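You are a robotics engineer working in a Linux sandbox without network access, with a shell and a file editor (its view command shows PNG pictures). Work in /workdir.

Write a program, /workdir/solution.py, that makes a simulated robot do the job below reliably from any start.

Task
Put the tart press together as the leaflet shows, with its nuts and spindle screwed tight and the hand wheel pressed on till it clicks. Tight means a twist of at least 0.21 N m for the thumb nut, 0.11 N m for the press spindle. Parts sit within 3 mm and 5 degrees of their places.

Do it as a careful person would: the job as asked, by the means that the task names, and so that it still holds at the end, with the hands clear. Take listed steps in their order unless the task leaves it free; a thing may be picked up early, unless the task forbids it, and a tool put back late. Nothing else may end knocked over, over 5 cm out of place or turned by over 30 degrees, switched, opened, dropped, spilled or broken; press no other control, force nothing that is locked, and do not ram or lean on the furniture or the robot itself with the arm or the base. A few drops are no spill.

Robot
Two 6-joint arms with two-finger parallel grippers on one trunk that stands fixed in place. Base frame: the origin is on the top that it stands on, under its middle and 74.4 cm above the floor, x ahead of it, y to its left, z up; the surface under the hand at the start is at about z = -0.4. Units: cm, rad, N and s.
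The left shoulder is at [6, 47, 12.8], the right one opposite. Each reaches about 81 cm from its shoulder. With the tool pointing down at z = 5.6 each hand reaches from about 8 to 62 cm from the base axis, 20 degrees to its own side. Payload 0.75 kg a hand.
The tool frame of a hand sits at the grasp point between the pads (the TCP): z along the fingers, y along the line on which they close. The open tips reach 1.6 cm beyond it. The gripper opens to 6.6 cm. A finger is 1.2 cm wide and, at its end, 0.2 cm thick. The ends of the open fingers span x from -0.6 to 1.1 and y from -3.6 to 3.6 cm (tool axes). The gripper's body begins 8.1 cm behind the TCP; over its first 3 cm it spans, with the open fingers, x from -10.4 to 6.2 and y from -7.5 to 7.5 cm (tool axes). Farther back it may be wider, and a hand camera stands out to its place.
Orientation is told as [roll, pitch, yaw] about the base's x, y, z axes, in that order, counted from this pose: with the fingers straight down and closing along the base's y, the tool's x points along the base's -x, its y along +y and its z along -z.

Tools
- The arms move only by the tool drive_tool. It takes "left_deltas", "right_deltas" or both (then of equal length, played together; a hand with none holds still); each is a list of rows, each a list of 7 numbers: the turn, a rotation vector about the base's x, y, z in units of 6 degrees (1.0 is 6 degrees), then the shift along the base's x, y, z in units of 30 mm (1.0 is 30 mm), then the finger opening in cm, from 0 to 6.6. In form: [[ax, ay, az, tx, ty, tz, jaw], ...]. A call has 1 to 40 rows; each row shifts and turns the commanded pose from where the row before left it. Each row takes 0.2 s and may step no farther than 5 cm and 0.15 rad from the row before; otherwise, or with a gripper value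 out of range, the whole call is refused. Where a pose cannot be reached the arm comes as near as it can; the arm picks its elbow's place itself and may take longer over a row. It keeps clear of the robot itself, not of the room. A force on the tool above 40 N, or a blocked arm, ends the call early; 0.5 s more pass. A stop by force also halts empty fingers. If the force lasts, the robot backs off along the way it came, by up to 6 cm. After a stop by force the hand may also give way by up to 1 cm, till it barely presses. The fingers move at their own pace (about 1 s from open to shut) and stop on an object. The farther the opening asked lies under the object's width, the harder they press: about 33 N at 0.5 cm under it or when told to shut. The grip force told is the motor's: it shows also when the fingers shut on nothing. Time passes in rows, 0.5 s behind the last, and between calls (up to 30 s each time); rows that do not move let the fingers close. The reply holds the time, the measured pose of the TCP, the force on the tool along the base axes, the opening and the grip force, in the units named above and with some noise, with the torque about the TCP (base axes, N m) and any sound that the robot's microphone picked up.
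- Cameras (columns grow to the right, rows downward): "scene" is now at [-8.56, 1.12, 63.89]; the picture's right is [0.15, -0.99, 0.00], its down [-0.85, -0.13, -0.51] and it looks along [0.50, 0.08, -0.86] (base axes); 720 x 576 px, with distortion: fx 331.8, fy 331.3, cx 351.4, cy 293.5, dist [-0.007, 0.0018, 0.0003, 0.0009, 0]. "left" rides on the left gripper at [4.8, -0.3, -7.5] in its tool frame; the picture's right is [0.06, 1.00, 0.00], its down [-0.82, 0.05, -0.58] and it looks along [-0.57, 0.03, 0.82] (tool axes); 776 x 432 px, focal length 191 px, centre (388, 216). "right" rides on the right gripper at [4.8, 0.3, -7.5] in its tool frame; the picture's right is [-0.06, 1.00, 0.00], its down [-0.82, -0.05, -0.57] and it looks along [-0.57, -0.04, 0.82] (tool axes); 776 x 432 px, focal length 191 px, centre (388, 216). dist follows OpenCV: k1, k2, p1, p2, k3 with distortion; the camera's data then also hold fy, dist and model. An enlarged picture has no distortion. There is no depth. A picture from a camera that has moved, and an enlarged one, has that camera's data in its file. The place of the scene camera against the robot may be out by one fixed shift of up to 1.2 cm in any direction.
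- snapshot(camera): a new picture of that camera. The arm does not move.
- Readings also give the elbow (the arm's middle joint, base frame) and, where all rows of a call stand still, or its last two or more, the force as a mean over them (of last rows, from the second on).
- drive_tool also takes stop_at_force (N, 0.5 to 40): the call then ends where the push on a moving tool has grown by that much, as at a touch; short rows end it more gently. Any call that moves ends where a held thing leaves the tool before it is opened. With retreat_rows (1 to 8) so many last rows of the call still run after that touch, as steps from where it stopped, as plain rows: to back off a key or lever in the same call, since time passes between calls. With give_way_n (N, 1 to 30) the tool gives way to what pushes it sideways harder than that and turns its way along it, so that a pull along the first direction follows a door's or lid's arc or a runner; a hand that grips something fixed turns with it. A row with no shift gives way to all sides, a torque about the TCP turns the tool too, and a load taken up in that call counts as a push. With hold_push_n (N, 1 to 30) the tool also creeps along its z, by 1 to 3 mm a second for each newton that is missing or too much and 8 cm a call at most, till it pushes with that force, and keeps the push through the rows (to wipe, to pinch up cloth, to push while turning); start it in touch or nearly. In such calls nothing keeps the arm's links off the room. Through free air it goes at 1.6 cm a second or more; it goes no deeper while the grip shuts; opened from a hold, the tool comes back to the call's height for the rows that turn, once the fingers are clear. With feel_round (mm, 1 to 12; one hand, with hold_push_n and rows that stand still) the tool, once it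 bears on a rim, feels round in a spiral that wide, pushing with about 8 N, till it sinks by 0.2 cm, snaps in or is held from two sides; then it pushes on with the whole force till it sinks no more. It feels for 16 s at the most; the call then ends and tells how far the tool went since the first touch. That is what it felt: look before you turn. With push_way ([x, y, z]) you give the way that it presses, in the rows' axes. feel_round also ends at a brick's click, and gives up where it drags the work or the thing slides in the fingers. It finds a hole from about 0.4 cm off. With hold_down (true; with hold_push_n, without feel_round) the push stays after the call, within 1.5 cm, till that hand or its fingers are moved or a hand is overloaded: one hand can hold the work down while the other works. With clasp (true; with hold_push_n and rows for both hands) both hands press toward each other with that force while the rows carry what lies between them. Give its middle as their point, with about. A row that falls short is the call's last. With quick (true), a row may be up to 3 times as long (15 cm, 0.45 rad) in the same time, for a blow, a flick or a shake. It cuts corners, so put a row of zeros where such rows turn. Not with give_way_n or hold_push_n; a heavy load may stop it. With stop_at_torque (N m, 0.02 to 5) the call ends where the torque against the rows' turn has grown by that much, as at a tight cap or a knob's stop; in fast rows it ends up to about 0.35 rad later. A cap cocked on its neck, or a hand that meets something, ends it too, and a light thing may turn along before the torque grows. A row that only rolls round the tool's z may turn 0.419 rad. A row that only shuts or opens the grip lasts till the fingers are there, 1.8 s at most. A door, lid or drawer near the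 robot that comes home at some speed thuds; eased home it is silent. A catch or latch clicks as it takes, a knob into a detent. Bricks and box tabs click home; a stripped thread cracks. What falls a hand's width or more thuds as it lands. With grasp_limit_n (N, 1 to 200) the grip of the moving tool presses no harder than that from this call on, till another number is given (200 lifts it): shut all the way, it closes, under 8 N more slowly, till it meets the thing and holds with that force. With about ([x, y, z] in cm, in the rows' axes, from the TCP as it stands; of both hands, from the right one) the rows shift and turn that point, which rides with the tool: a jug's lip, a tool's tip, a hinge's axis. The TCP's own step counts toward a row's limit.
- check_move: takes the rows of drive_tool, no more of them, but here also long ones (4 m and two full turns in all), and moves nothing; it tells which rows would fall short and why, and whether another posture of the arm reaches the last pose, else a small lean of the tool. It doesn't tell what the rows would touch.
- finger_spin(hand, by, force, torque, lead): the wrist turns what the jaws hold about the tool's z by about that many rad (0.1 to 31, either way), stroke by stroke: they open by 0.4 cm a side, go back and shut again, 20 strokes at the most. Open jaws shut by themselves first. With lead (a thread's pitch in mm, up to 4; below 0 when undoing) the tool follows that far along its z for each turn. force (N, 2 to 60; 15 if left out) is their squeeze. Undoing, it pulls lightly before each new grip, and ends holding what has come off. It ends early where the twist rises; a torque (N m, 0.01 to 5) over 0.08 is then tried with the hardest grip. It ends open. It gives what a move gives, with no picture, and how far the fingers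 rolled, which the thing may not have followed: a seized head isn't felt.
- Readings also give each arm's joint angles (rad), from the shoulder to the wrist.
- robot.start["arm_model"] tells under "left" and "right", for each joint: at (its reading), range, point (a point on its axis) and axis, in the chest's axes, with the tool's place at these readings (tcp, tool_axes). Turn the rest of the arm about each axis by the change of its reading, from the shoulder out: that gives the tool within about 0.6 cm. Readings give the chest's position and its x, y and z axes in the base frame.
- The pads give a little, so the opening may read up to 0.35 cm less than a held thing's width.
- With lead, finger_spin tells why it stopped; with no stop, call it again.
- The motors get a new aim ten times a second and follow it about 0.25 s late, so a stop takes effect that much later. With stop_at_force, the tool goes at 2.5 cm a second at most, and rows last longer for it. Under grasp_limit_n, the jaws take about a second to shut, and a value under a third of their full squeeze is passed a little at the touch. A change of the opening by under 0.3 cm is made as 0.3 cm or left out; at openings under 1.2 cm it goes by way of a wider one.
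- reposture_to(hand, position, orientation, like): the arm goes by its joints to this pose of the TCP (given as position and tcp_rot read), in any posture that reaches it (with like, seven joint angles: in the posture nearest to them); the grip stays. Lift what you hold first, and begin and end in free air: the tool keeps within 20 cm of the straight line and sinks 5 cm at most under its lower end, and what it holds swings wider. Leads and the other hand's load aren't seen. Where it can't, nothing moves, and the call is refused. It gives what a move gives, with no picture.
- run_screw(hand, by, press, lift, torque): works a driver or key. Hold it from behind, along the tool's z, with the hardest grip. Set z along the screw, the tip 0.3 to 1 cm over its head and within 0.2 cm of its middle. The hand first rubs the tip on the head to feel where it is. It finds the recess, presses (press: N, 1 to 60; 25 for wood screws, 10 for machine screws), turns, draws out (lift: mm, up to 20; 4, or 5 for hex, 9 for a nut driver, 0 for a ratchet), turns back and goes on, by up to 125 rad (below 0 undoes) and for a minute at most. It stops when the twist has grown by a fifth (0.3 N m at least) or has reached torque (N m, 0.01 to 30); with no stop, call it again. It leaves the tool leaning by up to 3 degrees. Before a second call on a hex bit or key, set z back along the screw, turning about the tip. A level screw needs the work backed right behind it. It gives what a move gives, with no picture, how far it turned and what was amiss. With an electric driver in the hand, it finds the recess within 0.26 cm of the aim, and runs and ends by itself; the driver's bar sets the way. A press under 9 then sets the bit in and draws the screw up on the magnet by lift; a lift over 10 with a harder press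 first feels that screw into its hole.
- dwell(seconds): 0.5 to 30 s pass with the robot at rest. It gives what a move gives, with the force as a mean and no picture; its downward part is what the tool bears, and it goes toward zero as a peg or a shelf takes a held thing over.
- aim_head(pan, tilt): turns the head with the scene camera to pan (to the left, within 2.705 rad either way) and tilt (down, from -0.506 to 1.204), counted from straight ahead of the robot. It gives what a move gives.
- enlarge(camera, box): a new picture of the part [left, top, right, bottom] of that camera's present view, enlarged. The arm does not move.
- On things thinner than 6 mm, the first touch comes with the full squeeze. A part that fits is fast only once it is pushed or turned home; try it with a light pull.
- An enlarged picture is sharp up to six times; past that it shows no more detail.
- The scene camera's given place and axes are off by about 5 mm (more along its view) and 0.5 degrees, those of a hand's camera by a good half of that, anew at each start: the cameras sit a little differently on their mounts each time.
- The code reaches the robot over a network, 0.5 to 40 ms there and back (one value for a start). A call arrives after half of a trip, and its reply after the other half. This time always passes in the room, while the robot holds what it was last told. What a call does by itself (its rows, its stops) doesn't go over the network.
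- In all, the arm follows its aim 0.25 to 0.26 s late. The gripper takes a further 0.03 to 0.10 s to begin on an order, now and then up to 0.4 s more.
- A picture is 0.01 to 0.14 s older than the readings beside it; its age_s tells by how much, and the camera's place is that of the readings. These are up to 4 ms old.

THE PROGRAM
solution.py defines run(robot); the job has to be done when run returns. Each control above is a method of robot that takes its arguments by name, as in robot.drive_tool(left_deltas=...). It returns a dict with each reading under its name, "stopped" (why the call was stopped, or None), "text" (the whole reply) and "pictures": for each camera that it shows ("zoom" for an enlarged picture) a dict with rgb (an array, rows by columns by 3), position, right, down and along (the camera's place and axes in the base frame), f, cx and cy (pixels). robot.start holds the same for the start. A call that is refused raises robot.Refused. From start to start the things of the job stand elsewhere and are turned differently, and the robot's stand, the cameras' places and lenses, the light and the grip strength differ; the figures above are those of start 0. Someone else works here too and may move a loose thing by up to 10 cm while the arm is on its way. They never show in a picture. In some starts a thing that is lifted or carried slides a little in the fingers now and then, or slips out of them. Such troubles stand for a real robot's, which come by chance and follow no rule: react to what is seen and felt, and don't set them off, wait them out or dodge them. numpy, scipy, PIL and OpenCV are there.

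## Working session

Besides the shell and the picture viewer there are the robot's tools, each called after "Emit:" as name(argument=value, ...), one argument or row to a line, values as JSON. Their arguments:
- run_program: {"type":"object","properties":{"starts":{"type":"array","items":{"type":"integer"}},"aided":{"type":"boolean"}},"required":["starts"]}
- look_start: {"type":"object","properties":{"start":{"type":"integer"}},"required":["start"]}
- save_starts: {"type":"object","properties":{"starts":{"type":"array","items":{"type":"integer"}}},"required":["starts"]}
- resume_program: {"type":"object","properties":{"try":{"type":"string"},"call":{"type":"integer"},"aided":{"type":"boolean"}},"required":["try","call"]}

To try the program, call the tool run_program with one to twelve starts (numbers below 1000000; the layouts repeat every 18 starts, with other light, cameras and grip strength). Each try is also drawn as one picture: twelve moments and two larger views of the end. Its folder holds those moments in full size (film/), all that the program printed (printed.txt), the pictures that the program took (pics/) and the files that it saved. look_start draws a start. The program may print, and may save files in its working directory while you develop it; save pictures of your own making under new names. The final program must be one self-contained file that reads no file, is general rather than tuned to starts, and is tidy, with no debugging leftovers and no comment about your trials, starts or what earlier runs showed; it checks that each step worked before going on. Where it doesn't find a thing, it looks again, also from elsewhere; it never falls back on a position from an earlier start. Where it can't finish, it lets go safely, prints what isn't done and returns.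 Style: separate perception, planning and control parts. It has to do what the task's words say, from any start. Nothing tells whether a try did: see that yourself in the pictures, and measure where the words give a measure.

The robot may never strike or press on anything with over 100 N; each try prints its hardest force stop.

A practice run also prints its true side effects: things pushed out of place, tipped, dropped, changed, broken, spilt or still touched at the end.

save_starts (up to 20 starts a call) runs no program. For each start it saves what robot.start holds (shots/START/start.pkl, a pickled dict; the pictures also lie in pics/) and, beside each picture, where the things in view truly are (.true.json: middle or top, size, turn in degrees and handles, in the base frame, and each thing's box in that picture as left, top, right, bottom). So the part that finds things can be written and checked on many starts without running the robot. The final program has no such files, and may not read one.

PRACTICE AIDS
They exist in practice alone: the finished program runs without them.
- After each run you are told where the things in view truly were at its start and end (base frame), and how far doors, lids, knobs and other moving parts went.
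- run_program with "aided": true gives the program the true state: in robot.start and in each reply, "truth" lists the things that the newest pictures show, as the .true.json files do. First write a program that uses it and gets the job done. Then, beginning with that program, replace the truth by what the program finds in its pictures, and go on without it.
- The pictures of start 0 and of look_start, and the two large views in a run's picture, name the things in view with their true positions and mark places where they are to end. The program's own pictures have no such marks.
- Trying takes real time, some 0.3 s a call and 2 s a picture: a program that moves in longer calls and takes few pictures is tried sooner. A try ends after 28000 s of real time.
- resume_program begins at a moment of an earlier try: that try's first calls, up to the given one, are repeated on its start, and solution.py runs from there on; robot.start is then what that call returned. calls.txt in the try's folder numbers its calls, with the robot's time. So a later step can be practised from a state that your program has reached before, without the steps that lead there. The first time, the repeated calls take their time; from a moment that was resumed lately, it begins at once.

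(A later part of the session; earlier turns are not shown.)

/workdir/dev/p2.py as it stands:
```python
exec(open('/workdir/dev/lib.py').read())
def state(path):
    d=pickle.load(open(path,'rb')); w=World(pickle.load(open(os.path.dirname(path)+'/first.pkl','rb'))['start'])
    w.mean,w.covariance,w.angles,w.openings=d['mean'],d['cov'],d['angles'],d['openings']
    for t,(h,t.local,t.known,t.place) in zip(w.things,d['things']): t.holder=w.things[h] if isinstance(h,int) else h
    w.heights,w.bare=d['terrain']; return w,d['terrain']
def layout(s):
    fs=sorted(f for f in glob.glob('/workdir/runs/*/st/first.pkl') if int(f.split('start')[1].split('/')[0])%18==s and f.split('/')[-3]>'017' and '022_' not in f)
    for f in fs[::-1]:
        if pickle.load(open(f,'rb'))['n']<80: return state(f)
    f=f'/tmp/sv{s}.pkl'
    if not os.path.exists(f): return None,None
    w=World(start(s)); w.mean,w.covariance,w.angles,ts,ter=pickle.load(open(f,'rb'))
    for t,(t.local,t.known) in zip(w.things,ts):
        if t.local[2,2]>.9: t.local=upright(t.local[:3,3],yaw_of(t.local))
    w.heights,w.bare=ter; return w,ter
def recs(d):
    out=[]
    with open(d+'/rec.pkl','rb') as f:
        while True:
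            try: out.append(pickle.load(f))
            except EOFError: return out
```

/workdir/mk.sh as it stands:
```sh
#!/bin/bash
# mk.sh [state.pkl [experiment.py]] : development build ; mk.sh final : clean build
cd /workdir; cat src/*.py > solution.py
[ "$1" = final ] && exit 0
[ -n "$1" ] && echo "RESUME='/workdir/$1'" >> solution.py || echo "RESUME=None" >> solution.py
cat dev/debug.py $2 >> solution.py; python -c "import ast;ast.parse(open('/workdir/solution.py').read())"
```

```bash
cd /workdir && cat src/a_head.py src/b_shapes.py src/c_parts.py src/d_arm.py
```

```text
"""Puts the tart press together as its leaflet shows.

Lengths are in cm, angles in rad.  A pose is a 4 x 4 matrix.
"""
import collections
import contextlib
import copy
import functools
import itertools

import cv2
import numpy as np
from scipy.linalg import block_diag
from scipy.ndimage import map_coordinates
from scipy.spatial import cKDTree
from scipy.spatial.transform import Rotation

cv2.setNumThreads(1)

HANDS = ("left", "right")
UP = np.array([0.0, 0.0, 1.0])
FINGERS_DOWN = np.diag([-1.0, 1.0, -1.0])


class Setback(Exception):
    """A step has not worked."""


# ======================================================================
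# Geometry
# ======================================================================

def unit(v):
    return v / np.maximum(np.linalg.norm(v, axis=-1, keepdims=True), 1e-12)


def rotation(vector):
    return cv2.Rodrigues(np.array(vector, float))[0]


def rotation_vector(matrix):
    return Rotation.from_matrix(matrix).as_rotvec()


def turn_between(a, b):
    """The shortest rotation that takes direction a to direction b."""
    axis = np.cross(a, b)
    return rotation(unit(axis) * np.arctan2(np.linalg.norm(axis), np.dot(a, b)))


def angle_between(a, b):
    return float(np.arctan2(np.linalg.norm(np.cross(a, b)), np.dot(a, b)))


def wrapped(angle, period=2 * np.pi):
    return (angle + period / 2) % period - period / 2


def pose(position=(0, 0, 0), axes=None):
    result = np.eye(4)
    result[:3, 3] = position
    if axes is not None:
        result[:3, :3] = axes
    return result


def upright(position, yaw=0.0):
    return pose(position, rotation(UP * yaw))


def yaw_of(frame):
    return float(np.arctan2(frame[1, 0], frame[0, 0]))


def inverse(frame):
    return pose(-frame[:3, :3].T @ frame[:3, 3], frame[:3, :3].T)


def carried(frame, points):
    return np.asarray(points, float) @ frame[:3, :3].T + frame[:3, 3]


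def shifted(frame, shift):
    return pose(frame[:3, 3] + shift, frame[:3, :3])


def raised(frame, height):
    return shifted(frame, UP * height)


def nudged(frame, twist):
    """The frame, shifted by twist[:3] and turned by twist[3:] in its own axes."""
    return frame @ pose(twist[:3], rotation(twist[3:]))


def twist_between(a, b):
    """The twist that nudges frame a into frame b."""
    step = inverse(a) @ b
    return np.r_[step[:3, 3], rotation_vector(step[:3, :3])]


def adjoint(frame):
    """Takes a twist from the frame's axes to those of its parent."""
    result = np.zeros((6, 6))
    result[:3, :3] = result[3:, 3:] = frame[:3, :3]
    result[:3, 3:] = np.cross(frame[:3, 3], frame[:3, :3].T).T
    return result


def flat_distance(a, b):
    return float(np.hypot(a[0] - b[0], a[1] - b[1]))


class Lathe:
    """A solid of revolution about the upright line through (x, 0).

    The profile lists (radius, height) with the material on its left.  An edge
    is a row of eleven numbers: place, direction, outward direction, weight, and
    roughness, which is how far flutes, coils or threads stray from the profile.
    """

    def __init__(self, profile, x=0.0, rough=0.0, creases=True):
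        self.profile = np.array(profile, float)
        self.origin = np.array([x, 0.0, 0.0])
        self.rough = rough
        self.creases = creases
        along = unit(np.diff(self.profile, axis=0))
        self.normals = np.stack([along[:, 1], -along[:, 0]], 1)

    def edges(self, eye, spacing):
        eye = eye - self.origin
        rows = np.concatenate(list(self._rings(eye, spacing)) + list(self._flanks(eye, spacing)))
        rows[:, :3] += self.origin
        return rows

    def _rings(self, eye, spacing):
        last = len(self.normals) - 1
        for i, (radius, height) in enumerate(self.profile):
            if radius < 0.05:
                continue
            count = int(np.clip(2 * np.pi * round(radius, 1) / spacing, 12, 120))
            angle = (np.arange(count) + 0.5 * i) * 2 * np.pi / count
            out = np.stack([np.cos(angle), np.sin(angle), 0 * angle], 1)
            points = out * radius + UP * height
            faces = [out * n[0] + UP * n[1] for n in self.normals[[max(i - 1, 0), min(i, last)]]]
            tangents = np.stack([-out[:, 1], out[:, 0], out[:, 2]], 1)
            yield edge_rows(points, tangents, faces, eye, self.rough, self.creases)

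    def _flanks(self, eye, spacing):
        reach, bearing = max(np.hypot(eye[0], eye[1]), 1e-6), np.arctan2(eye[1], eye[0])
        for a, b, normal in zip(self.profile, self.profile[1:], self.normals):
            length = round(float(np.hypot(*(b - a))), 1)
            if normal[0] < 0.3 or length < 0.3:
                continue
            cosine = (a[0] - (eye[2] - a[1]) * normal[1] / normal[0]) / reach
            if abs(cosine) >= 1:
                continue
            count = max(2, int(length / spacing))
            section = a + (b - a) * ((np.arange(count) + 0.5) / count)[:, None]
            for side in (-1, 1):
                angle = bearing + side * np.arccos(cosine)
                plane = np.array([[np.cos(angle), np.sin(angle), 0], UP])
                rest = np.r_[unit(b - a) @ plane, normal @ plane, 1.0, self.rough]
                yield np.hstack([section @ plane, np.tile(rest, (count, 1))])

    def hides(self, points, eye):
        start = (points - self.origin)[:, None]
        ray = (eye - points)[:, None]
        a, b = self.profile[:-1], self.profile[1:]
        level = np.abs(b[:, 1] - a[:, 1]) < 1e-6
        with np.errstate(all="ignore"):
            t = (a[level, 1] - start[..., 2]) / ray[..., 2]
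            radius = np.hypot(start[..., 0] + t * ray[..., 0], start[..., 1] + t * ray[..., 1])
            hit = ((t > 0) & (t < 1) & ((radius - a[level, 0]) * (radius - b[level, 0]) < 0)).any(1)
            a, b = a[~level], b[~level]
            slope = (b[:, 0] - a[:, 0]) / (b[:, 1] - a[:, 1])
            radius, growth = a[:, 0] + slope * (start[..., 2] - a[:, 1]), slope * ray[..., 2]
            square = ray[..., 0] ** 2 + ray[..., 1] ** 2 - growth ** 2
            linear = start[..., 0] * ray[..., 0] + start[..., 1] * ray[..., 1] - radius * growth
            root = np.sqrt(linear ** 2 - square * (start[..., 0] ** 2 + start[..., 1] ** 2 - radius ** 2))
            for t in ((-linear - root) / square, (-linear + root) / square):
                height = start[..., 2] + t * ray[..., 2]
                hit |= ((t > 0) & (t < 1) & ((height - a[:, 1]) * (height - b[:, 1]) < 0)).any(1)
        return hit

    def skin(self, spacing):
        """Points all over the surface."""
        rings = []
        for a, b in zip(self.profile, self.profile[1:]):
            for radius, height in np.linspace(a, b, 2 + int(np.hypot(*(b - a)) / spacing)):
                angle = np.linspace(0, 2 * np.pi, 6 + int(2 * np.pi * radius / spacing), endpoint=False)
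                rings.append(np.stack([radius * np.cos(angle), radius * np.sin(angle), height + 0 * angle], 1))
        return np.concatenate(rings) + self.origin


class Slab:
    """A flat bar along x with rounded corners, bevelled edges and holes (x, radius)."""

    def __init__(self, length, width, height, corner, bevel, holes=()):
        self.half = np.array([length / 2, width / 2])
        self.height, self.corner, self.bevel, self.holes = height, corner, bevel, holes

    def _outline(self, spacing):
        points, normals = [], []
        inner = self.half - self.corner
        centres = inner * np.array([[1, 1], [-1, 1], [-1, -1], [1, -1]])
        for i, centre in enumerate(centres):
            count = max(1, int(round(self.corner, 1) * np.pi / 2 / spacing))
            angle = (i + (np.arange(count) + 0.5) / count) * np.pi / 2
            normals.append(np.stack([np.cos(angle), np.sin(angle)], 1))
            points.append(centre + self.corner * normals[-1])
            count = max(2, int(2 * round(self.half[i % 2], 0) / spacing))
            share = ((np.arange(count) + 0.5) / count)[:, None]
            normals.append(np.tile([np.cos((i + 1) * np.pi / 2), np.sin((i + 1) * np.pi / 2)], (count, 1)))
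            points.append(centre + share * (centres[(i + 1) % 4] - centre) + self.corner * normals[-1])
        return [np.pad(np.concatenate(rows), ((0, 0), (0, 1))) for rows in (points, normals)]

    def edges(self, eye, spacing):
        points, out = self._outline(spacing)
        tangents = np.stack([-out[:, 1], out[:, 0], out[:, 2]], 1)
        faces = [0 * out - UP, unit(out - UP), out, unit(out + UP), 0 * out + UP]
        levels = ((self.bevel, 0), (0, self.bevel), (0, self.height - self.bevel), (self.bevel, self.height))
        return np.concatenate([edge_rows(points - inset * out + UP * height, tangents, faces[i:i + 2], eye)
                               for i, (inset, height) in enumerate(levels)])

    def _covers(self, places):
        beyond = np.maximum(np.abs(places[..., :2]) - (self.half - self.corner), 0)
        inside = np.hypot(beyond[..., 0], beyond[..., 1]) < self.corner - self.bevel
        for x, radius in self.holes:
            inside &= np.hypot(places[..., 0] - x, places[..., 1]) > radius
        return inside

    def hides(self, points, eye):
        ray = eye - points
        with np.errstate(all="ignore"):
            low, high = (np.r_[-self.half, 0] - points) / ray, (np.r_[self.half, self.height] - points) / ray
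        enter = np.maximum(np.minimum(low, high).max(1), 0)
        leave = np.minimum(np.maximum(low, high).min(1), 1)
        hit = enter < leave
        t = enter[hit, None] + (leave - enter)[hit, None] * np.linspace(0.01, 0.99, 5)
        hit[hit] = self._covers(points[hit, None] + t[..., None] * ray[hit, None]).any(1)
        return hit

    def skin(self, spacing):
        xs, ys = (np.linspace(-half, half, 2 + int(2 * half / spacing)) for half in self.half)
        top = np.array([(x, y, self.height) for x in xs for y in ys])
        outline = self._outline(spacing)[0]
        return np.concatenate([top[self._covers(top)], outline, outline + UP * self.height])


class Board:
    """A thin board that rises from the y axis and leans toward +x, with lines printed across it and up it."""

    def __init__(self, width, length, lean, rows=(), columns=()):
        self.frame, self.width, self.length = pose(axes=rotation((0, lean, 0))), width, length
        self.lines = [line for ys, zs in (((-width / 2, width / 2), (0, length)), (columns, rows))
                      for line in [((0, ys[0], z), (0, ys[-1], z)) for z in zs]
                      + [((0, y, zs[0]), (0, y, zs[-1])) for y in ys]]

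    def edges(self, eye, spacing):
        return np.array([np.r_[point, unit(b - a), unit(eye - point), 1, 0.08]
                         for a, b in carried(self.frame, self.lines)
                         for point in np.linspace(a, b, int(np.linalg.norm(b - a) / max(spacing, 1.5)))])

    def hides(self, points, eye):
        points, eye = carried(inverse(self.frame), points), carried(inverse(self.frame), eye)
        crossing = points + (eye - points) * points[:, :1] / (points[:, :1] - eye[0] + 1e-9)
        return ((points[:, 0] * eye[0] < 0) & (np.abs(crossing[:, 1]) < self.width / 2)
                & (crossing[:, 2] > 0) & (crossing[:, 2] < self.length))

    def skin(self, spacing):
        return carried(self.frame, list(itertools.product(
            [0], np.linspace(-self.width / 2, self.width / 2, int(self.width / spacing)),
            np.linspace(0, self.length, int(self.length / spacing)))))


CREASE_WEIGHT = 0.3


def edge_rows(points, tangents, faces, eye, rough=0.0, creases=True):
    """Rows for an edge between two faces.  Outlines weigh more than creases."""
    shown = sum(((eye - points) * face).sum(1) > 0 for face in faces)
    weights = np.array([0.0, 1.0, CREASE_WEIGHT * creases])[shown]
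    return np.column_stack([points, tangents, unit(faces[0] + faces[1]), weights, rough + 0 * weights])[weights > 0]


class Shape:
    """A rigid thing made of lathes and slabs, standing on z = 0."""

    def __init__(self, *solids, reversible=False):
        self.solids, self.reversible = solids, reversible
        skin = np.concatenate([solid.skin(0.7) for solid in solids])
        self.skin = skin[np.unique(np.round(skin / 0.35), axis=0, return_index=True)[1]]
        self.height = float(skin[:, 2].max())
        self.radius = float(np.hypot(skin[:, 0], skin[:, 1]).max())
        self.middle = UP * self.height / 2
        self.bound = float(np.linalg.norm(skin - self.middle, axis=1).max())
        self.round = all(isinstance(solid, Lathe) for solid in solids)

    def tipped(self, roll):
        """The pose in which it touches a table with its middle over the origin, rolled by some angle."""
        turn = rotation((-roll, 0, 0))
        return pose((0, -turn[1] @ self.middle, -(self.skin @ turn[2]).min()), turn)

    def rests(self):
        """The poses in which it can lie on a table; first the most upright."""
        hull = cv2.approxPolyDP(cv2.convexHull(self.skin[:, 1:].astype(np.float32)), 0.06, True)[:, 0]
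        balance, rests = self.skin[:, 1:].mean(0), [np.eye(4)]
        for a, b in zip(hull, np.roll(hull, -1, 0)):
            along = unit(b - a)
            roll = np.arctan2(along[1], along[0])
            if (roll > 0.3 or roll < -3.1) and (b - a) @ along > 0.7 and min((balance - a) @ along, (b - balance) @ along) > -0.4:
                rests.append(self.tipped(roll))
        rests = sorted(rests, key=lambda rest: -rest[2, 2])[:len(rests) - self.reversible]
        stands = self.skin[self.skin[:, 2] < 0.05, 1].max() > 0.1 * self.height
        return rests if stands else rests[1:2]

    def edges(self, eye, spacing):
        return np.concatenate([solid.edges(eye, spacing) for solid in self.solids])

    def hides(self, points, eye):
        ray = eye - points
        t = np.clip(((self.middle - points) * ray).sum(1) / (ray * ray).sum(1), 0, 1)
        near = np.flatnonzero(np.linalg.norm(points + t[:, None] * ray - self.middle, axis=1) < self.bound)
        hidden = np.zeros(len(points), bool)
        for solid in self.solids:
            if len(near):
                hit = solid.hides(points[near], eye)
                hidden[near[hit]] = True
                near = near[~hit]
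        return hidden


def bore(x, radius, low, high, chamfer):
    """The wall of a hole with chamfered mouths."""
    return Lathe([(radius + chamfer, high), (radius, high - chamfer), (radius, low + chamfer),
                  (radius + chamfer, low)], x)


# ======================================================================
# The kit
# ======================================================================

PILLARS, SEATS = (-9.7, 9.7), (-3.7, 3.7)
SHOULDER_TOP, STUD_TOP = 14.05, 16.7


def drilled(length, width, height, holes, chamfer=0.08):
    slab = Slab(length, width, height, 0.64, 0.02, [(x, radius + chamfer + 0.02) for x, radius in holes])
    return [slab] + [bore(x, radius, 0, height, chamfer) for x, radius in holes]


SHAPES = {
    "base": Shape(
        Slab(25, 11, 2.12, 0.3, 0.14, [(x, 1.05) for x in SEATS]),
        *[Lathe([(2.76, 2.12), (2.76, 2.8), (1.09, 2.8), (1.0, 2.7), (1.0, 2.2), (0, 2.2)], x) for x in SEATS],
        *[Lathe([(0.8, 2.12), (0.8, SHOULDER_TOP - 0.1), (0.7, SHOULDER_TOP), (0, SHOULDER_TOP)], x) for x in PILLARS],
        *[Lathe([(0.39, SHOULDER_TOP), (0.39, STUD_TOP - 0.1), (0.29, STUD_TOP), (0, STUD_TOP)], x, 0.015)
          for x in PILLARS]),
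    "peg": Shape(Lathe([(0, 0), (0.8, 0), (0.94, 0.14), (0.94, 1.64), (0.8, 1.78), (0, 1.78)]), reversible=True),
    "die": Shape(Lathe([(1.0, 0), (2.72, 0), (2.8, 0.08), (2.8, 2.57), (2.76, 2.61), (2.44, 2.61), (1.7, 1.22),
                        (1.14, 1.22), (1.0, 1.08), (1.0, 0)])),
    "tin": Shape(Lathe([(0, 0), (1.6, 0), (2.66, 2.07), (1.55, 0.08), (0, 0.08)], rough=0.06)),
    "spring": Shape(Lathe([(0.95, 0), (1.25, 0), (1.4, 0.15), (1.4, 6.75), (1.25, 6.9), (1.1, 6.9), (0.95, 6.75),
                           (0.95, 0)], rough=0.05, creases=False), reversible=True),
    "plate": Shape(*drilled(23.22, 5.62, 1.2, [(x, 1.22) for x in PILLARS] + [(x, 2.22) for x in SEATS]),
                   reversible=True),
    "bush": Shape(Lathe([(0.85, 0), (0.95, 0), (1.04, 0.1), (1.04, 1.2), (1.45, 1.2), (1.45, 2.2), (0.95, 2.2),
                         (0.85, 2.1), (0.85, 0)])),
    "punch": Shape(Lathe([(0, 0), (1.39, 0), (2.15, 1.7), (2.15, 3.52), (2.6, 3.52), (2.6, 4.52), (0.6, 4.52),
                          (0.6, 5.4), (0.5, 5.5), (0, 5.5)])),
    "bar": Shape(*drilled(11.01, 2.81, 1.2, [(x, 0.67) for x in SEATS]), reversible=True),
    "bridge": Shape(*drilled(23.21, 3.61, 1.6, [(x, 0.45) for x in PILLARS]),
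                    Lathe([(1.5, 1.6), (1.5, 2.34), (1.44, 2.4), (0.74, 2.4), (0.64, 2.3), (0.64, 1.6)])),
    "nut": Shape(Lathe([(0, 0), (0.9, 0), (0.9, 0.35), (1.46, 0.35), (1.46, 1.57), (0, 1.57)], rough=0.05),
                 Lathe([(0.46, 1.58), (0.38, 1.575)])),
    "spindle": Shape(Lathe([(0, 0), (0.46, 0), (0.56, 0.1), (0.56, 4.4)], rough=0.04),
                     Lathe([(0, 4.4), (1.39, 4.4), (1.39, 5.8), (0, 5.8)], rough=0.02),
                     Lathe([(0.5, 5.8), (0.5, 6.9), (0.4, 7.0), (0, 7.0)])),
    "wheel": Shape(Lathe([(0, 0), (1.37, 0), (1.37, 1.5)]),
                   Lathe([(0, 1.5), (2.76, 1.5), (2.76, 2.4), (2.46, 2.7), (1.95, 2.7), (1.75, 2.33), (0, 2.33)],
                         rough=0.05)),
    "block": Shape(*drilled(6.02, 6.02, 2.9, [(0, 0.7)])),
    "leaflet": Shape(Board(41.75, 30.2, np.pi / 6, np.linspace(0.92, 27.3, 4), np.linspace(-20.18, 20.18, 6)),
                     Board(41.75, 18, np.pi / 2)),
}

COUNTS = {"leaflet": 1, "base": 1, "peg": 2, "die": 2, "tin": 2, "spring": 2, "plate": 1, "bush": 2, "punch": 2,
          "bar": 1, "bridge": 1, "nut": 2, "spindle": 1, "wheel": 1, "block": 1}
COLOURS = {"leaflet": "printed", "base": "green", "peg": "blue", "die": "yellow", "tin": "metal", "spring": "yellow",
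           "plate": "pale", "bush": "dark", "punch": "pale", "bar": "blue", "bridge": "green", "nut": "dark",
           "spindle": "metal", "wheel": "red", "block": "brown"}

# Where a part is gripped: its width there, the height of that place, how far the fingertips go past it, the squeeze,
# how far it is apt to tilt in the fingers, and how much wider these open as they come and go.
Grip = collections.namedtuple("Grip", "width height depth force tilt slack", defaults=(0.02, 1.3))
HARDEST = 200
GRIPS = {"peg": Grip(1.88, 1.3, 0.4, HARDEST), "die": Grip(5.6, 1.6, 0.8, HARDEST), "tin": Grip(5.32, 2.0, 0.65, 6),
         "spring": Grip(2.8, 6.2, 0.7, 15, 0.005), "plate": Grip(5.62, 0.7, 0.45, HARDEST),
         "bush": Grip(2.9, 1.8, 0.35, HARDEST), "punch": Grip(5.2, 4.12, 0.35, 25), "bar": Grip(2.81, 0.7, 0.45, 25),
         "bridge": Grip(3.61, 0.85, 0.55, HARDEST), "nut": Grip(2.92, 1.0, 0.6, 20),
         "spindle": Grip(2.78, 5.1, 0.7, HARDEST), "wheel": Grip(5.52, 2.0, 0.7, HARDEST)}
SHANK_GRIP = Grip(1.12, 2.0, 0.45, HARDEST)


# ======================================================================
# The robot's build
# ======================================================================

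# Sections of a finger in tool axes: z, least and most x, and its inner and outer y beyond half the opening.
FINGER_SECTIONS = np.array([(1.62, -0.23, 0.8, 0.0, 0.2), (-3.4, -2.0, 1.9, 0.4, 2.4),
                            (-4.6, -2.6, 2.6, 0.4, 2.7), (-7.3, -2.7, 2.5, 0.4, 2.95)])
# How far beyond its last section a fingertip touches.
TIP_PADDING = 0.18
# A finger's outline as the hand's camera sees it, and the stretches of it that serve as landmarks.
FINGER_OUTLINE = np.array([(1.91, 2.6, -4.0), (0.762, 0.169, 1.684), (0.8, -0.019, 1.603),
                           (-0.226, -0.008, 1.638), (-2.216, 0.544, -4.0)])
FINGER_STRETCHES = ((0, 0.45, 0.97, 18), (2, 0.15, 0.85, 7), (3, 0.03, 0.6, 18))
# Boxes of the gripper's body in tool axes: rail, back plate, camera, camera housing and its bracket, motors.
BODY_BOXES = (((-2.0, -7.6, -10), (2.3, 7.6, -7.2)), ((-3.3, -5.0, -10), (2.9, 5.0, -9.3)),
              ((2.3, -1.4, -9.2), (6.3, 1.4, -6.9)), ((-11.4, -2.2, -13.7), (-6.5, 2.2, -9.3)),
              ((-6.5, -2.0, -13.5), (-4.0, 2.0, -11.0)), ((-4.1, -2.2, -17), (3.0, 2.2, -9.3)))
# Boxes of the trunk and of the mast that leans back from it to the head.
TRUNK_BOXES = ([((-4.6, -4.6, 0), (4.6, 4.6, 4)), ((-3.2, -3.2, 4), (3.2, 3.2, 13))]
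               + [((-0.5 - 0.29 * z, -2, z), (5.2 - 0.29 * z, 2, z + 6)) for z in range(13, 55, 6)])
# The robot keeps its hands out of these balls round the foot of each arm.
FOOT_ZONE = np.array([(-1.6, -5.5, 6.3), (5.1, -3.7, 5.7), (5.2, 0, 5.7), (5.1, 3.7, 5.7), (-1.6, 5.5, 6.3)])
ZONE_RADIUS = 5.95


def box_corners(low, high):
    return np.array(list(itertools.product(*zip(low, high))), float)


def beam_corners(a, b, half):
    length = np.linalg.norm(b - a)
    return carried(pose(a, turn_between(UP, unit(b - a))), box_corners((-half,) * 3, (half, half, length + half)))


def finger_pieces(opening):
    """The corners of the convex pieces of both fingers."""
    return [np.array([(x, side * (opening / 2 + y), s[0]) for s in pair for x in s[1:3] for y in s[3:]])
            for side in (-1, 1) for pair in zip(FINGER_SECTIONS, FINGER_SECTIONS[1:])]


def tip_height(tool, opening):
    return carried(tool, np.concatenate(finger_pieces(opening)))[:, 2].min() - TIP_PADDING


def finger_edges(opening):
    rows = []
    for i, first, last, count in FINGER_STRETCHES:
        a, b = FINGER_OUTLINE[i:i + 2] + (0, opening / 2, 0)
        for share, mirror in itertools.product(np.linspace(first, last, count), ((1, 1, 1), (1, -1, 1))):
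            rows.append(np.r_[(a + share * (b - a)) * mirror, unit(b - a) * mirror, 0, 0, 0, 1, 0])
    return np.array(rows)


def about_y(angle):
    c, s = np.cos(angle), np.sin(angle)
    return np.array([[c, 0, s], [0, 1, 0], [-s, 0, c]])


def about_z(angle):
    c, s = np.cos(angle), np.sin(angle)
    return np.array([[c, -s, 0], [s, c, 0], [0, 0, 1]])


class Arm:
    """The kinematics of one arm.  Both arms count their six angles the same way."""

    def __init__(self, start, hand):
        self.hand, model = hand, start["arm_model"][hand]
        points = np.array(model["point"]) + start["chest position"]
        self.shoulder = points[1]
        upper, fore = points[3] - points[1], points[5] - points[3]
        self.upper, self.fore = np.linalg.norm(upper), np.linalg.norm(fore)
        self.tool = np.linalg.norm(np.array(model["tcp"]) - model["point"][5])
        self.kink = model["at"][3] - angle_between(upper, fore)
        self.limits = np.array(model["range"])[[0, 1, 3, 4, 5, 6]]

    def links(self, angles):
        """The tool's pose, and a point on each joint's axis with that axis."""
        waist = about_z(angles[0])
        forearm = waist @ about_y(angles[1] + angles[2]) @ about_z(angles[3])
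        tool = forearm @ about_y(angles[4]) @ about_z(angles[5])
        elbow = self.shoulder + self.upper * waist @ about_y(angles[1] + self.kink)[:, 2]
        wrist = elbow + self.fore * forearm[:, 2]
        points = np.array([self.shoulder, self.shoulder, elbow, wrist, wrist, wrist])
        axes = np.array([UP, waist[:, 1], waist[:, 1], forearm[:, 2], forearm[:, 1], tool[:, 2]])
        return pose(wrist + self.tool * tool[:, 2], tool), points, axes

    def forward(self, angles):
        return self.links(angles)[0]

    def jacobian(self, angles):
        tool, points, axes = self.links(angles)
        return np.vstack([np.cross(axes, tool[:3, 3] - points).T, axes.T])

    def levers(self, angles):
        """For each joint, a measure of the lever that gravity has on it."""
        tool, points, axes = self.links(angles)
        return (np.cross(UP, carried(tool, (0, 0, -10)) - points) * axes).sum(1) / (1, 40, 30, 10, 10, 1)

    def solve(self, tool):
        """The angles for a pose of the tool, elbow up and wrist bent; None beyond reach."""
        wrist = tool[:3, 3] - self.tool * tool[:3, 2] - self.shoulder
        cosine = (wrist @ wrist - self.upper ** 2 - self.fore ** 2) / (2 * self.upper * self.fore)
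        if abs(cosine) >= 1:
            return None
        bend, waist = np.arccos(cosine), np.arctan2(wrist[1], wrist[0])
        lean = (np.arctan2(np.hypot(wrist[0], wrist[1]), wrist[2])
                - np.arctan2(self.fore * np.sin(bend), self.upper + self.fore * cosine))
        rest = (about_z(waist) @ about_y(lean + bend)).T @ tool[:3, :3]
        return np.array([waist, lean - self.kink, bend + self.kink, np.arctan2(rest[1, 2], rest[0, 2]),
                         np.arccos(np.clip(rest[2, 2], -1, 1)), np.arctan2(rest[2, 1], -rest[2, 0])])

    def read(self, reply):
        """The angles that agree best with the rounded readings of both the joints and the tool."""
        angles = np.delete(reply[self.hand + "_joint angles"], 2) * ((-1, 1, 1, -1, 1, -1) if self.hand == "left" else 1)
        told, tool = read_tool(reply, self.hand), self.forward(angles)
        weights = np.array([0.08, 0.08, 0.08, 0.8, 0.8, 0.8])
        miss = np.r_[(told - tool)[:3, 3], rotation_vector(told[:3, :3] @ tool[:3, :3].T)] * weights
        slopes = self.jacobian(angles) * weights[:, None]
        return angles + np.linalg.solve(slopes.T @ slopes + np.eye(6), miss @ slopes)


class TrueArm:
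    """An arm whose foot, joints and tool are off by known errors.  Angles are those that the motors tell."""

    def __init__(self, arm, foot, joint_errors, wobble):
        self.arm, self.foot, self.joint_errors, self.wobble = arm, foot, joint_errors, wobble
        self.shoulder = carried(foot, arm.shoulder)

    def forward(self, angles):
        return self.foot @ self.arm.forward(angles + self.joint_errors(angles)) @ self.wobble

    def joints(self, angles):
        return carried(self.foot, self.arm.links(angles + self.joint_errors(angles))[1])

    def solve(self, tool):
        true = self.arm.solve(inverse(self.foot) @ tool @ inverse(self.wobble))
        return None if true is None else true - self.joint_errors(true - self.joint_errors(true))


def read_tool(reply, hand):
    """The tool's pose as the motors tell it."""
    return pose(reply[hand + "_position"], Rotation.from_euler("xyz", reply[hand + "_tcp_rot"]).as_matrix() @ FINGERS_DOWN)
```

```bash
cd /workdir && ./mk.sh && (time python dev/dry.py 14 15 9) 2>&1 | tail -30
```

```text
14 17s FAIL  pegL0 pegL0 dieL24 dieR0 dieL0 tinL24 Setback: the tin offers no grasp. Setback: no tin is to be seen.
15 60s OK  pegR0 pegL0 dieR0 dieR24 tinL0 tinR24 sprR12 sprR0 sprL0 plaL9 plaL0 busL24 busR0 busL0 punR12 punR0 punL0 barL0 briL0 nutL24 (lean0 5.2) nutL0 (lean0 5.2) spiL55 spiL0 (lean0 5.2) wheR24
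9 70s OK  pegL24 pegR24 dieL12 dieL12 tinR9 tinR24 sprR12 sprR0 sprL0 plaL12 busL18 busR12 busL0 punR12 punR0 punL0 barL24 briL12 nutR24 (lean0 5.2) nutL0 (lean0 5.2) spiL1 spiL27!4.8 spiL12 (lean5 5.2) wheR0 wheL12

real	2m27.790s
user	2m24.700s
sys	0m0.135s
```

```bash
cd /workdir && cat src/i_control.py src/j_work.py
```

```text
# ======================================================================
# Control
# ======================================================================

class Hand:
    """Drives one arm.  Its joints sag and stick, so each is aimed past its goal by as much as it will lag."""

    # The lags of the joints while their angles fall and while they rise, and what gravity's lever adds to them.
    LAGS = np.array([(-2.0, -2.1, -11.5, -1.4, -6.0, -2.0), (2.0, 7.7, 2.5, 1.4, 2.0, 2.0)]) * 1e-3
    SAGS = np.array([(0, -34.5, 0, -11, -4, 0), (0, -10.6, 0, -11, -4, 0)]) * 1e-3
    SHOULDER_STIFFNESS = 20000.0

    def __init__(self, robot, world, name):
        self.robot, self.world, self.name, self.arm = robot, world, name, world.arms[name]
        self.aim, self.jaw = self.angles + self.lags(self.angles).mean(0), min(self.opening, 6.6)
        self.reply, self.moves, self.clicks = robot.start, 0, 0

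    @property
    def angles(self):
        return self.world.angles[self.name]

    @property
    def opening(self):
        return self.world.openings[self.name]

    @property
    def tool(self):
        return self.world.pose(self.name)

    @property
    def load(self):
        return next((thing for thing in self.world.known() if thing.holder == self.name), None)

    @property
    def force(self):
        """The force on the tool: outward, sideways and upward."""
        return self.reply[self.name + "_ft_force"] @ about_z(self.angles[0])

    @property
    def push(self):
        """The upward force on the tool, less the share of the false radial force that a stretched arm shows."""
        outward, _, upward = self.force
        return upward - 0.2 * max(outward - 10, 0)

    @property
    def twist(self):
        """The torque with which the hand turns a thing clockwise about the vertical."""
        return self.reply[self.name + "_wrist_torque"][2]

    def lags(self, angles):
        return self.LAGS + self.SAGS * self.arm.levers(angles)

    def call(self, control, **arguments):
        self.reply = getattr(self.robot, control)(**arguments)
        self.clicks += any(word in str(self.reply.get("heard")) for word in ("click", "snap"))
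        for hand in HANDS:
            self.world.arm_moved(hand, self.world.arms[hand].read(self.reply), self.reply[hand + "_grip_width"])
        return self.reply

    def play(self, aims, most_turn=0.148, **options):
        """Plays a row for each set of angles.  Tells why the arm was stopped, if it was."""
        rows, tools = [], [self.arm.forward(aim) for aim in [self.aim, *aims]]
        for a, b in zip(tools, tools[1:]):
            turn, shift = rotation_vector(b[:3, :3] @ a[:3, :3].T), (b - a)[:3, 3]
            parts = 1 + int(max(np.linalg.norm(turn) / most_turn, np.linalg.norm(shift) / 4.95))
            rows += [[*map(float, np.r_[turn / np.radians(6), shift / 3] / parts), float(self.jaw)]] * parts
        self.aim = np.array(aims[-1])
        for first in range(0, len(rows), 40):
            stopped = self.call("drive_tool", **{self.name + "_deltas": rows[first:first + 40]}, **options)["stopped"]
            if stopped:
                self.aim, self.moves = self.angles + np.clip(0, *self.lags(self.angles)), 0
                return stopped
        return None

    def send(self, aims, **options):
        stopped = self.play(aims, **options)
        if stopped:
            raise Setback(f"the {self.name} arm was {stopped}")

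    def follow(self, corners, pace=1.0, free=True):
        """Goes through sets of angles.  In free air, where the joints end up shows where their aim truly is."""
        start = self.angles
        low, high = self.lags(start)
        aims, rising, last = [], np.clip((self.aim - start - low) / (high - low), 0, 1), start
        for angles in self._timed(np.array([start, *corners]), pace):
            moving = np.abs(angles - last) > 3e-4
            rising, last = np.where(moving, angles > last, rising), np.where(moving, angles, last)
            low, high = self.lags(angles)
            aims.append(angles + low + rising * (high - low))
        self.send(aims + aims[-1:])
        if free:
            off = np.linalg.norm(twist_between(*map(self.arm.forward, (self.angles, corners[-1]))) * (1, 1, 1, 20, 20, 20))
            lag = self.aim - self.angles
            due = np.where(np.abs(self.angles - start) > 1e-3, low + rising * (high - low), np.clip(lag, low, high))
            self.moves = 1 + self.moves * (off < 1.5)
            self.aim += (due - lag) / min(self.moves, 4)
            if off > 3.0:
                raise Setback(f"the {self.name} arm ended {off:.0f} cm off")

    def _timed(self, corners, pace):
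        """The angles at which each row ends, for a smooth start and stop."""
        dense = np.vstack([corners[:1]] + [np.linspace(a, b, 2 + int(np.abs(b - a).max() / 0.05))[1:]
                                          for a, b in zip(corners, corners[1:])])
        tools = [self.arm.forward(angles) for angles in dense]
        twists = np.array([twist_between(a, b) for a, b in zip(tools, tools[1:])])
        lengths = np.max([np.linalg.norm(twists[:, :3], axis=1) / 4.2, np.linalg.norm(twists[:, 3:], axis=1) / 0.135,
                          np.abs(np.diff(dense, axis=0)).max(1) / 0.16], 0) / pace
        stretched = np.abs(np.diff(dense[:, 1:3], axis=0)).max(1) / (0.16 * np.clip(dense[1:, 2] - self.arm.kink, 0.3, 2) ** 2)
        clock = np.r_[0, np.cumsum(np.maximum(lengths, stretched) + 1e-9)]
        count = int(np.ceil(clock[-1] + min(clock[-1], 1.6)))
        speeds = np.minimum(1, np.minimum(0.5 + 0.5 * np.arange(count), 0.25 + 0.4 * np.arange(count)[::-1]))
        times = np.cumsum(speeds) / speeds.sum() * clock[-1]
        return np.array([np.interp(times, clock, column) for column in dense.T]).T

    def miss(self, goal, point):
        """How far a point of the tool is from where a goal puts it, and the turn that is left."""
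        tool = self.tool
        return np.r_[carried(goal, point) - carried(tool, point), rotation_vector(goal[:3, :3] @ tool[:3, :3].T)]

    def nudge(self, shift, turn=0.0):
        """Shifts the aim a little and turns it about the vertical.  Tells why the arm was stopped, if it was."""
        aim = self.arm.forward(self.aim)
        angles = self.arm.solve(pose(aim[:3, 3] + shift, about_z(turn) @ aim[:3, :3]))
        if angles is None:
            raise Setback(f"the {self.name} arm reaches no farther")
        return self.play([angles] * 2)

    def bend(self, shift):
        """Shifts the aim a little by waist, elbow and wrist.  The shoulder, which sticks most, is left where it is."""
        ways = np.transpose([(1, 0, 0, 0, 0, 0), (0, 0, 1, 0, -1, 0), (0, 0, 0, 0, 1, 0)])
        self.send([self.aim + ways @ np.linalg.solve(self.arm.jacobian(self.angles)[:3] @ ways, shift)] * 2)

    def bear_down(self, force):
        """Presses harder by about some force, with the shoulder alone.  Tells why the arm was stopped, if it was."""
        lever = flat_distance(self.tool[:3, 3], self.arm.shoulder)
        return self.play([self.aim + (0, force * lever / self.SHOULDER_STIFFNESS, 0, 0, 0, 0)] * 2)

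    def roll(self, angle):
        """Turns the last joint to an angle."""
        end = np.r_[self.aim[:5], angle]
        self.send(np.linspace(self.aim, end, 2 + int(abs(angle - self.aim[5]) / 0.39))[1:], most_turn=0.41)

    def settle(self):
        """Lets the joints rest where they are, without strain.  Unlike rows, this sets their aim outright."""
        easy = self.angles + self.lags(self.angles).mean(0)
        tool = self.arm.forward(easy)
        self.call("reposture_to", hand=self.name, position=tool[:3, 3].tolist(),
                  orientation=Rotation.from_matrix(tool[:3, :3] @ FINGERS_DOWN.T).as_euler("xyz").tolist(),
                  like=list(self.reply[self.name + "_joint angles"]))
        self.aim = easy

    def relax(self, share=1.0):
        """Takes the strain off the joints, if one is aimed farther off than a share of what it sticks by."""
        low, high = self.lags(self.angles)
        easy = self.angles + (low + high) / 2
        if (np.abs(self.aim - easy) > share * (high - low) / 2 + 0.003)[:5].any():
            self.send([easy])

    def set_jaw(self, opening, force=HARDEST):
        self.jaw = opening
        self.send([self.aim] * 2, grasp_limit_n=force)


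# ======================================================================
# Looking and moving about
# ======================================================================

# Readings of the upward force that tell a touch from the joints' friction, and that send a push fit home.
TOUCH, FIRM_PUSH = 11.0, 33.0


class Worker:
    """Moves the hands about the table and keeps the world's estimate up to date."""

    HEAD = {"pan": 0.3, "tilt": 1.02}
    REST_BEARINGS = {"left": -2.45, "right": 2.45}
    STAGES = (("leaflet",), ("base",), ("peg", "die", "spring", "plate", "bush", "punch", "bar", "bridge", "nut", "wheel"),
              ("tin", "block"), ("spindle",))

    def __init__(self, robot):
        self.robot, self.world = robot, World(robot.start)
        self.hands = {name: Hand(robot, self.world, name) for name in HANDS}
        self.in_doubt, self.last_goal, self.overview = False, np.zeros(6), None

    # ---- moving

    def room(self, hand, ignored=()):
        return Room(self.world, hand.name, ignored)

    def rest_angles(self, hand):
        room = self.room(hand)
        return room.solve(room.posture(self.REST_BEARINGS[hand.name], 30, 23))

    def park(self, hand):
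        if np.abs(hand.angles - self.rest_angles(hand)).max() > 0.3:
            self.go(hand, self.rest_angles(hand))

    def go(self, hand, angles):
        self.last_goal = angles
        router = Router(self.room(hand), hand.angles, angles, max(hand.opening, hand.jaw), hand.load)
        hand.follow(router.route(), 0.75 if hand.load else 1.0)

    def travel(self, hand, tool):
        room, opening = self.room(hand), hand.jaw or hand.opening
        angles = room.solve(tool, -0.04)
        if angles is None or min(room.hand_gap(tool, opening, opening), room.arm_gap(angles, opening)) < -0.3:
            raise Setback(f"the {hand.name} arm has no room")
        for other in self.hands.values():
            if other is not hand:
                self.park(other)
        self.go(hand, angles)

    def glide(self, hand, tool, free=True):
        corners = self.room(hand).line(hand.tool, tool)
        if corners and np.abs(tool - hand.tool).max() > 1e-6:
            hand.follow(corners, 0.3, free)

    def lift(self, hand, height):
        """Takes a hand straight up by a height, or as far as it has room."""
        def gap(rise):
            return room.hand_gap(raised(hand.tool, rise), hand.opening, hand.opening)

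        room, rises = self.room(hand), np.linspace(0, height, 2 + int(height))
        free = itertools.takewhile(lambda rise: gap(rise) > min(gap(0), 0) - 0.3, rises)
        self.glide(hand, raised(hand.tool, max(free)))

    def descend(self, hand, tool, point, height, steer=0.7, firmest=TOUCH):
        """Brings a point of the tool down to a height over where a pose puts it, or till it is borne by a force.
        On the way it steers by a share of its error.  Tells the height reached."""
        miss, lag, clicks, stopped = hand.miss(tool, point), 0.0, hand.clicks, None
        for i in range(80):
            left, borne = -miss[2] - height, hand.push > TOUCH
            if (left < 0.08 or stopped or lag > 3.0 + 4.0 * borne or hand.clicks > clicks
                    or hand.push > (firmest if lag else max(firmest, 20))):
                break
            if left > (1.6 if i or not steer else 1.0) and not borne:
                stride = max(left - 1.1, 0.6) if steer else min(left - 1.1, 1.3)
                self.glide(hand, raised(tool, -miss[2] - stride), steer > 0)
            elif lag and borne and hand.force[0] > 0:
                stride, stopped = 0.15, hand.bear_down(3.0)
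            else:
                stride = 0.16 if hand.push > 25 else 0.28 if lag else min(left, 0.28)
                stopped = hand.nudge((*steer * miss[:2], -stride), steer * miss[5] * (abs(miss[5]) > 0.006))
            before, miss = miss, hand.miss(tool, point)
            sunk = miss[2] - before[2]
            lag = lag + stride - sunk if sunk < 0.6 * stride else 0.0
        return -miss[2]

    # ---- looking

    def picture(self, hand, zoom=1.0, at=None):
        if zoom == 1:
            return Picture(hand.name, self.robot.snapshot(camera=hand.name)["pictures"][hand.name])
        whole = Picture(hand.name, self.robot.start["pictures"][hand.name])
        size = whole.size / zoom
        corner = np.clip(whole.pixels(carried(inverse(self.world.camera(whole)), at)) - size / 2, 0, whole.size - size)
        box = [int(n) for n in np.r_[corner, corner + size]]
        return Picture(hand.name, self.robot.enlarge(camera=hand.name, box=box)["pictures"]["zoom"])

    def scene_picture(self):
        whole, tiles = Picture("scene", self.robot.start["pictures"]["scene"]), []
        size = np.minimum(np.array([0.78, 0.66]) * whole.focal, whole.size * (0.343, 0.4))
        for place in itertools.product((-1.48, -0.5, 0.48), (-0.99, -0.01)):
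            corner = np.clip(whole.size / 2 + size * place, 0, whole.size - size)
            box = [int(n) for n in np.r_[corner, corner + size]]
            tiles.append(self.robot.enlarge(camera="scene", box=box)["pictures"]["zoom"])
        return self.world.cover_robot(Picture("scene", joined(tiles)))

    def look(self, hand, focus=(), zoom=1.0, at=None):
        """Fits the things on the table, then the press, then each thing in focus.  Tells how well each was seen."""
        world = self.world
        picture = world.cover_robot(self.picture(hand, zoom, at))
        others = [thing for thing in world.known() if thing not in focus and thing.holder not in HANDS]
        press = [thing for thing in others if world.base in (thing, thing.holder)]
        seen = world.fit(picture, [thing for thing in others if thing not in press])
        seen.update(world.fit_press(picture, press))
        for thing in focus:
            seen.update(world.fit(picture, [thing]))
        self.note_absences(picture, {thing: seen[thing] for thing in others if thing in seen})
        return seen

    def note_absences(self, picture, seen):
        """Forgets the loose things that a picture ought to show plainly, but doesn't."""
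        for thing, met in seen.items():
            if met < World.SEEN and thing.holder is None and thing.kind != "leaflet":
                share = self.world.shown_edges(picture, thing.shape, self.world.pose(thing), thing)[1]
                distance = np.linalg.norm((self.world.pose(thing) - self.world.camera(picture))[:3, 3])
                if share > 0.6 and thing.shape.bound * picture.focal / distance > 10:
                    self.world.forget(thing)
                    self.in_doubt = True

    def detect(self, view, toppled=False):
        """Looks in a view for the things whose places aren't known.  A long part that has fallen may lie propped up."""
        def rests_of(kind):
            shape = SHAPES[kind]
            return shape.rests + [shape.tipped(0.35)] * (kind in propped) if toppled else shape.rests[:1]

        propped = [thing.kind for thing in self.world.things if thing.handled and not thing.shape.round]
        for kinds in self.STAGES:
            missing = [thing for thing in self.world.things if thing.kind in kinds and not thing.known]
            found = view.find(missing, rests_of) if missing else {}
            for thing, find in found.items():
                thing.score, lying = find.score, 0.05 * (find.pose[2, 2] < 0.98)
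                frame = find.pose if lying else upright(find.pose[:3, 3], yaw_of(find.pose))
                self.world.put(thing, None, frame, (10, 10, lying, lying, lying, 0.3 * (lying or not thing.shape.round)))
                if thing.kind in propped:
                    self.world.loosen(thing, (0, 0, 1, 0.2, 0.2, 0.1))
            self.world.fit(view.picture, list(found), search=False, most=len(found))

    def survey(self):
        """Looks over the whole table from the head."""
        for hand in self.hands.values():
            with contextlib.suppress(Setback):
                if not hand.load:
                    self.park(hand)
        self.overview = None
        picture = self.scene_picture()
        loose = [thing for thing in self.world.known() if thing.holder is None]
        self.note_absences(picture, self.world.fit(picture, loose, most=len(loose)))
        self.overview = View(self.world, picture)
        for _ in range(2):
            self.detect(self.overview, toppled=bool(loose))
        self.world.chart(*self.overview.terrain())

    def calibrate(self, hand):
        """Learns the arm's errors from a few different views of the table."""
        places = [self.world.pose(thing)[:3, 3] for thing in self.world.known()]
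        way = np.median(places, 0) - hand.arm.shoulder
        for i, (bearing, *posture) in enumerate(((0, 30, 26, 0, 0), (0.25, 42, 24, 0.9, 0.1), (-0.25, 42, 24, -0.9, 0.3),
                                                 (0, 28, 22, 0, -0.25), (0.1, 47, 23, 0.3, 0.15))):
            with contextlib.suppress(Setback):
                self.travel(hand, self.room(hand).posture(np.arctan2(way[1], way[0]) + bearing, *posture))
                picture = self.picture(hand)
                if i == 0:
                    self.world.fit_fingers(picture)
                self.world.fit(self.world.cover_robot(picture), self.world.known(), most=14)

    def search(self, toppled=False):
        """Looks for missing things from the hands, where the head cannot see."""
        for name, bearing, reach in (("left", 1.0, 18), ("left", 0.2, 45), ("left", 1.6, 20), ("left", 0.2, 20),
                                     ("left", -0.6, 45), ("left", -1.2, 25), ("right", 0.2, 20), ("right", 0.8, 45),
                                     ("right", 1.4, 25)):
            if all(thing.known for thing in self.world.things):
                return
            hand = self.hands[name]
            with contextlib.suppress(Setback):
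                self.travel(hand, self.room(hand).posture(bearing, reach, 22))
                self.look(hand)
                self.detect(View(self.world, self.world.cover_robot(self.picture(hand))), toppled)
                self.world.chart(*self.overview.terrain())

    def rummage(self, thing, holder, x, span, rests, guided=False):
        """Looks in the head's last picture for a thing that rests on another, within a span of a place along that,
        unless it has been found plainly elsewhere.  Nothing but its guide may pass through it."""
        def allows(find):
            middle = carried(inverse(frame) @ find.pose, thing.shape.middle)
            return find.score > thing.score and within(np.abs(middle), (0, 0), span) and (guided or not find.is_pierced(solid))

        if thing.score > 0.72:
            return
        frame, reach = self.world.pose(holder) @ pose((x, 0, 0)), np.hypot(*span)
        solid = Room(self.world, "left", [thing]).points
        among = [other for other in self.world.known() if other is thing or other.kind == "leaflet"
                 or holder in (other, other.holder) and other.kind != thing.kind]
        for find in self.overview.find([thing], lambda kind: rests, frame[:2, 3] - reach, frame[:2, 3] + reach, among,
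                                       allows).values():
            thing.score = find.score
            self.world.put(thing, holder, find.pose, (0.4, 0.4, 0.5, 0.12, 0.12, 0.1))

    def unfold(self):
        """Swings the arms out of the head's view."""
        for hand in self.hands.values():
            room = self.room(hand)
            for _ in range(3):
                with contextlib.suppress(Setback):
                    if abs(hand.angles[0] - self.REST_BEARINGS[hand.name]) > 0.2:
                        hand.follow([room.solve(room.posture(hand.angles[0], 28, 29)), self.rest_angles(hand)])

    def get_ready(self):
        self.unfold()
        self.robot.aim_head(**self.HEAD)
        self.survey()
        for hand in reversed(self.hands.values()):
            self.calibrate(hand)
        self.search()
```

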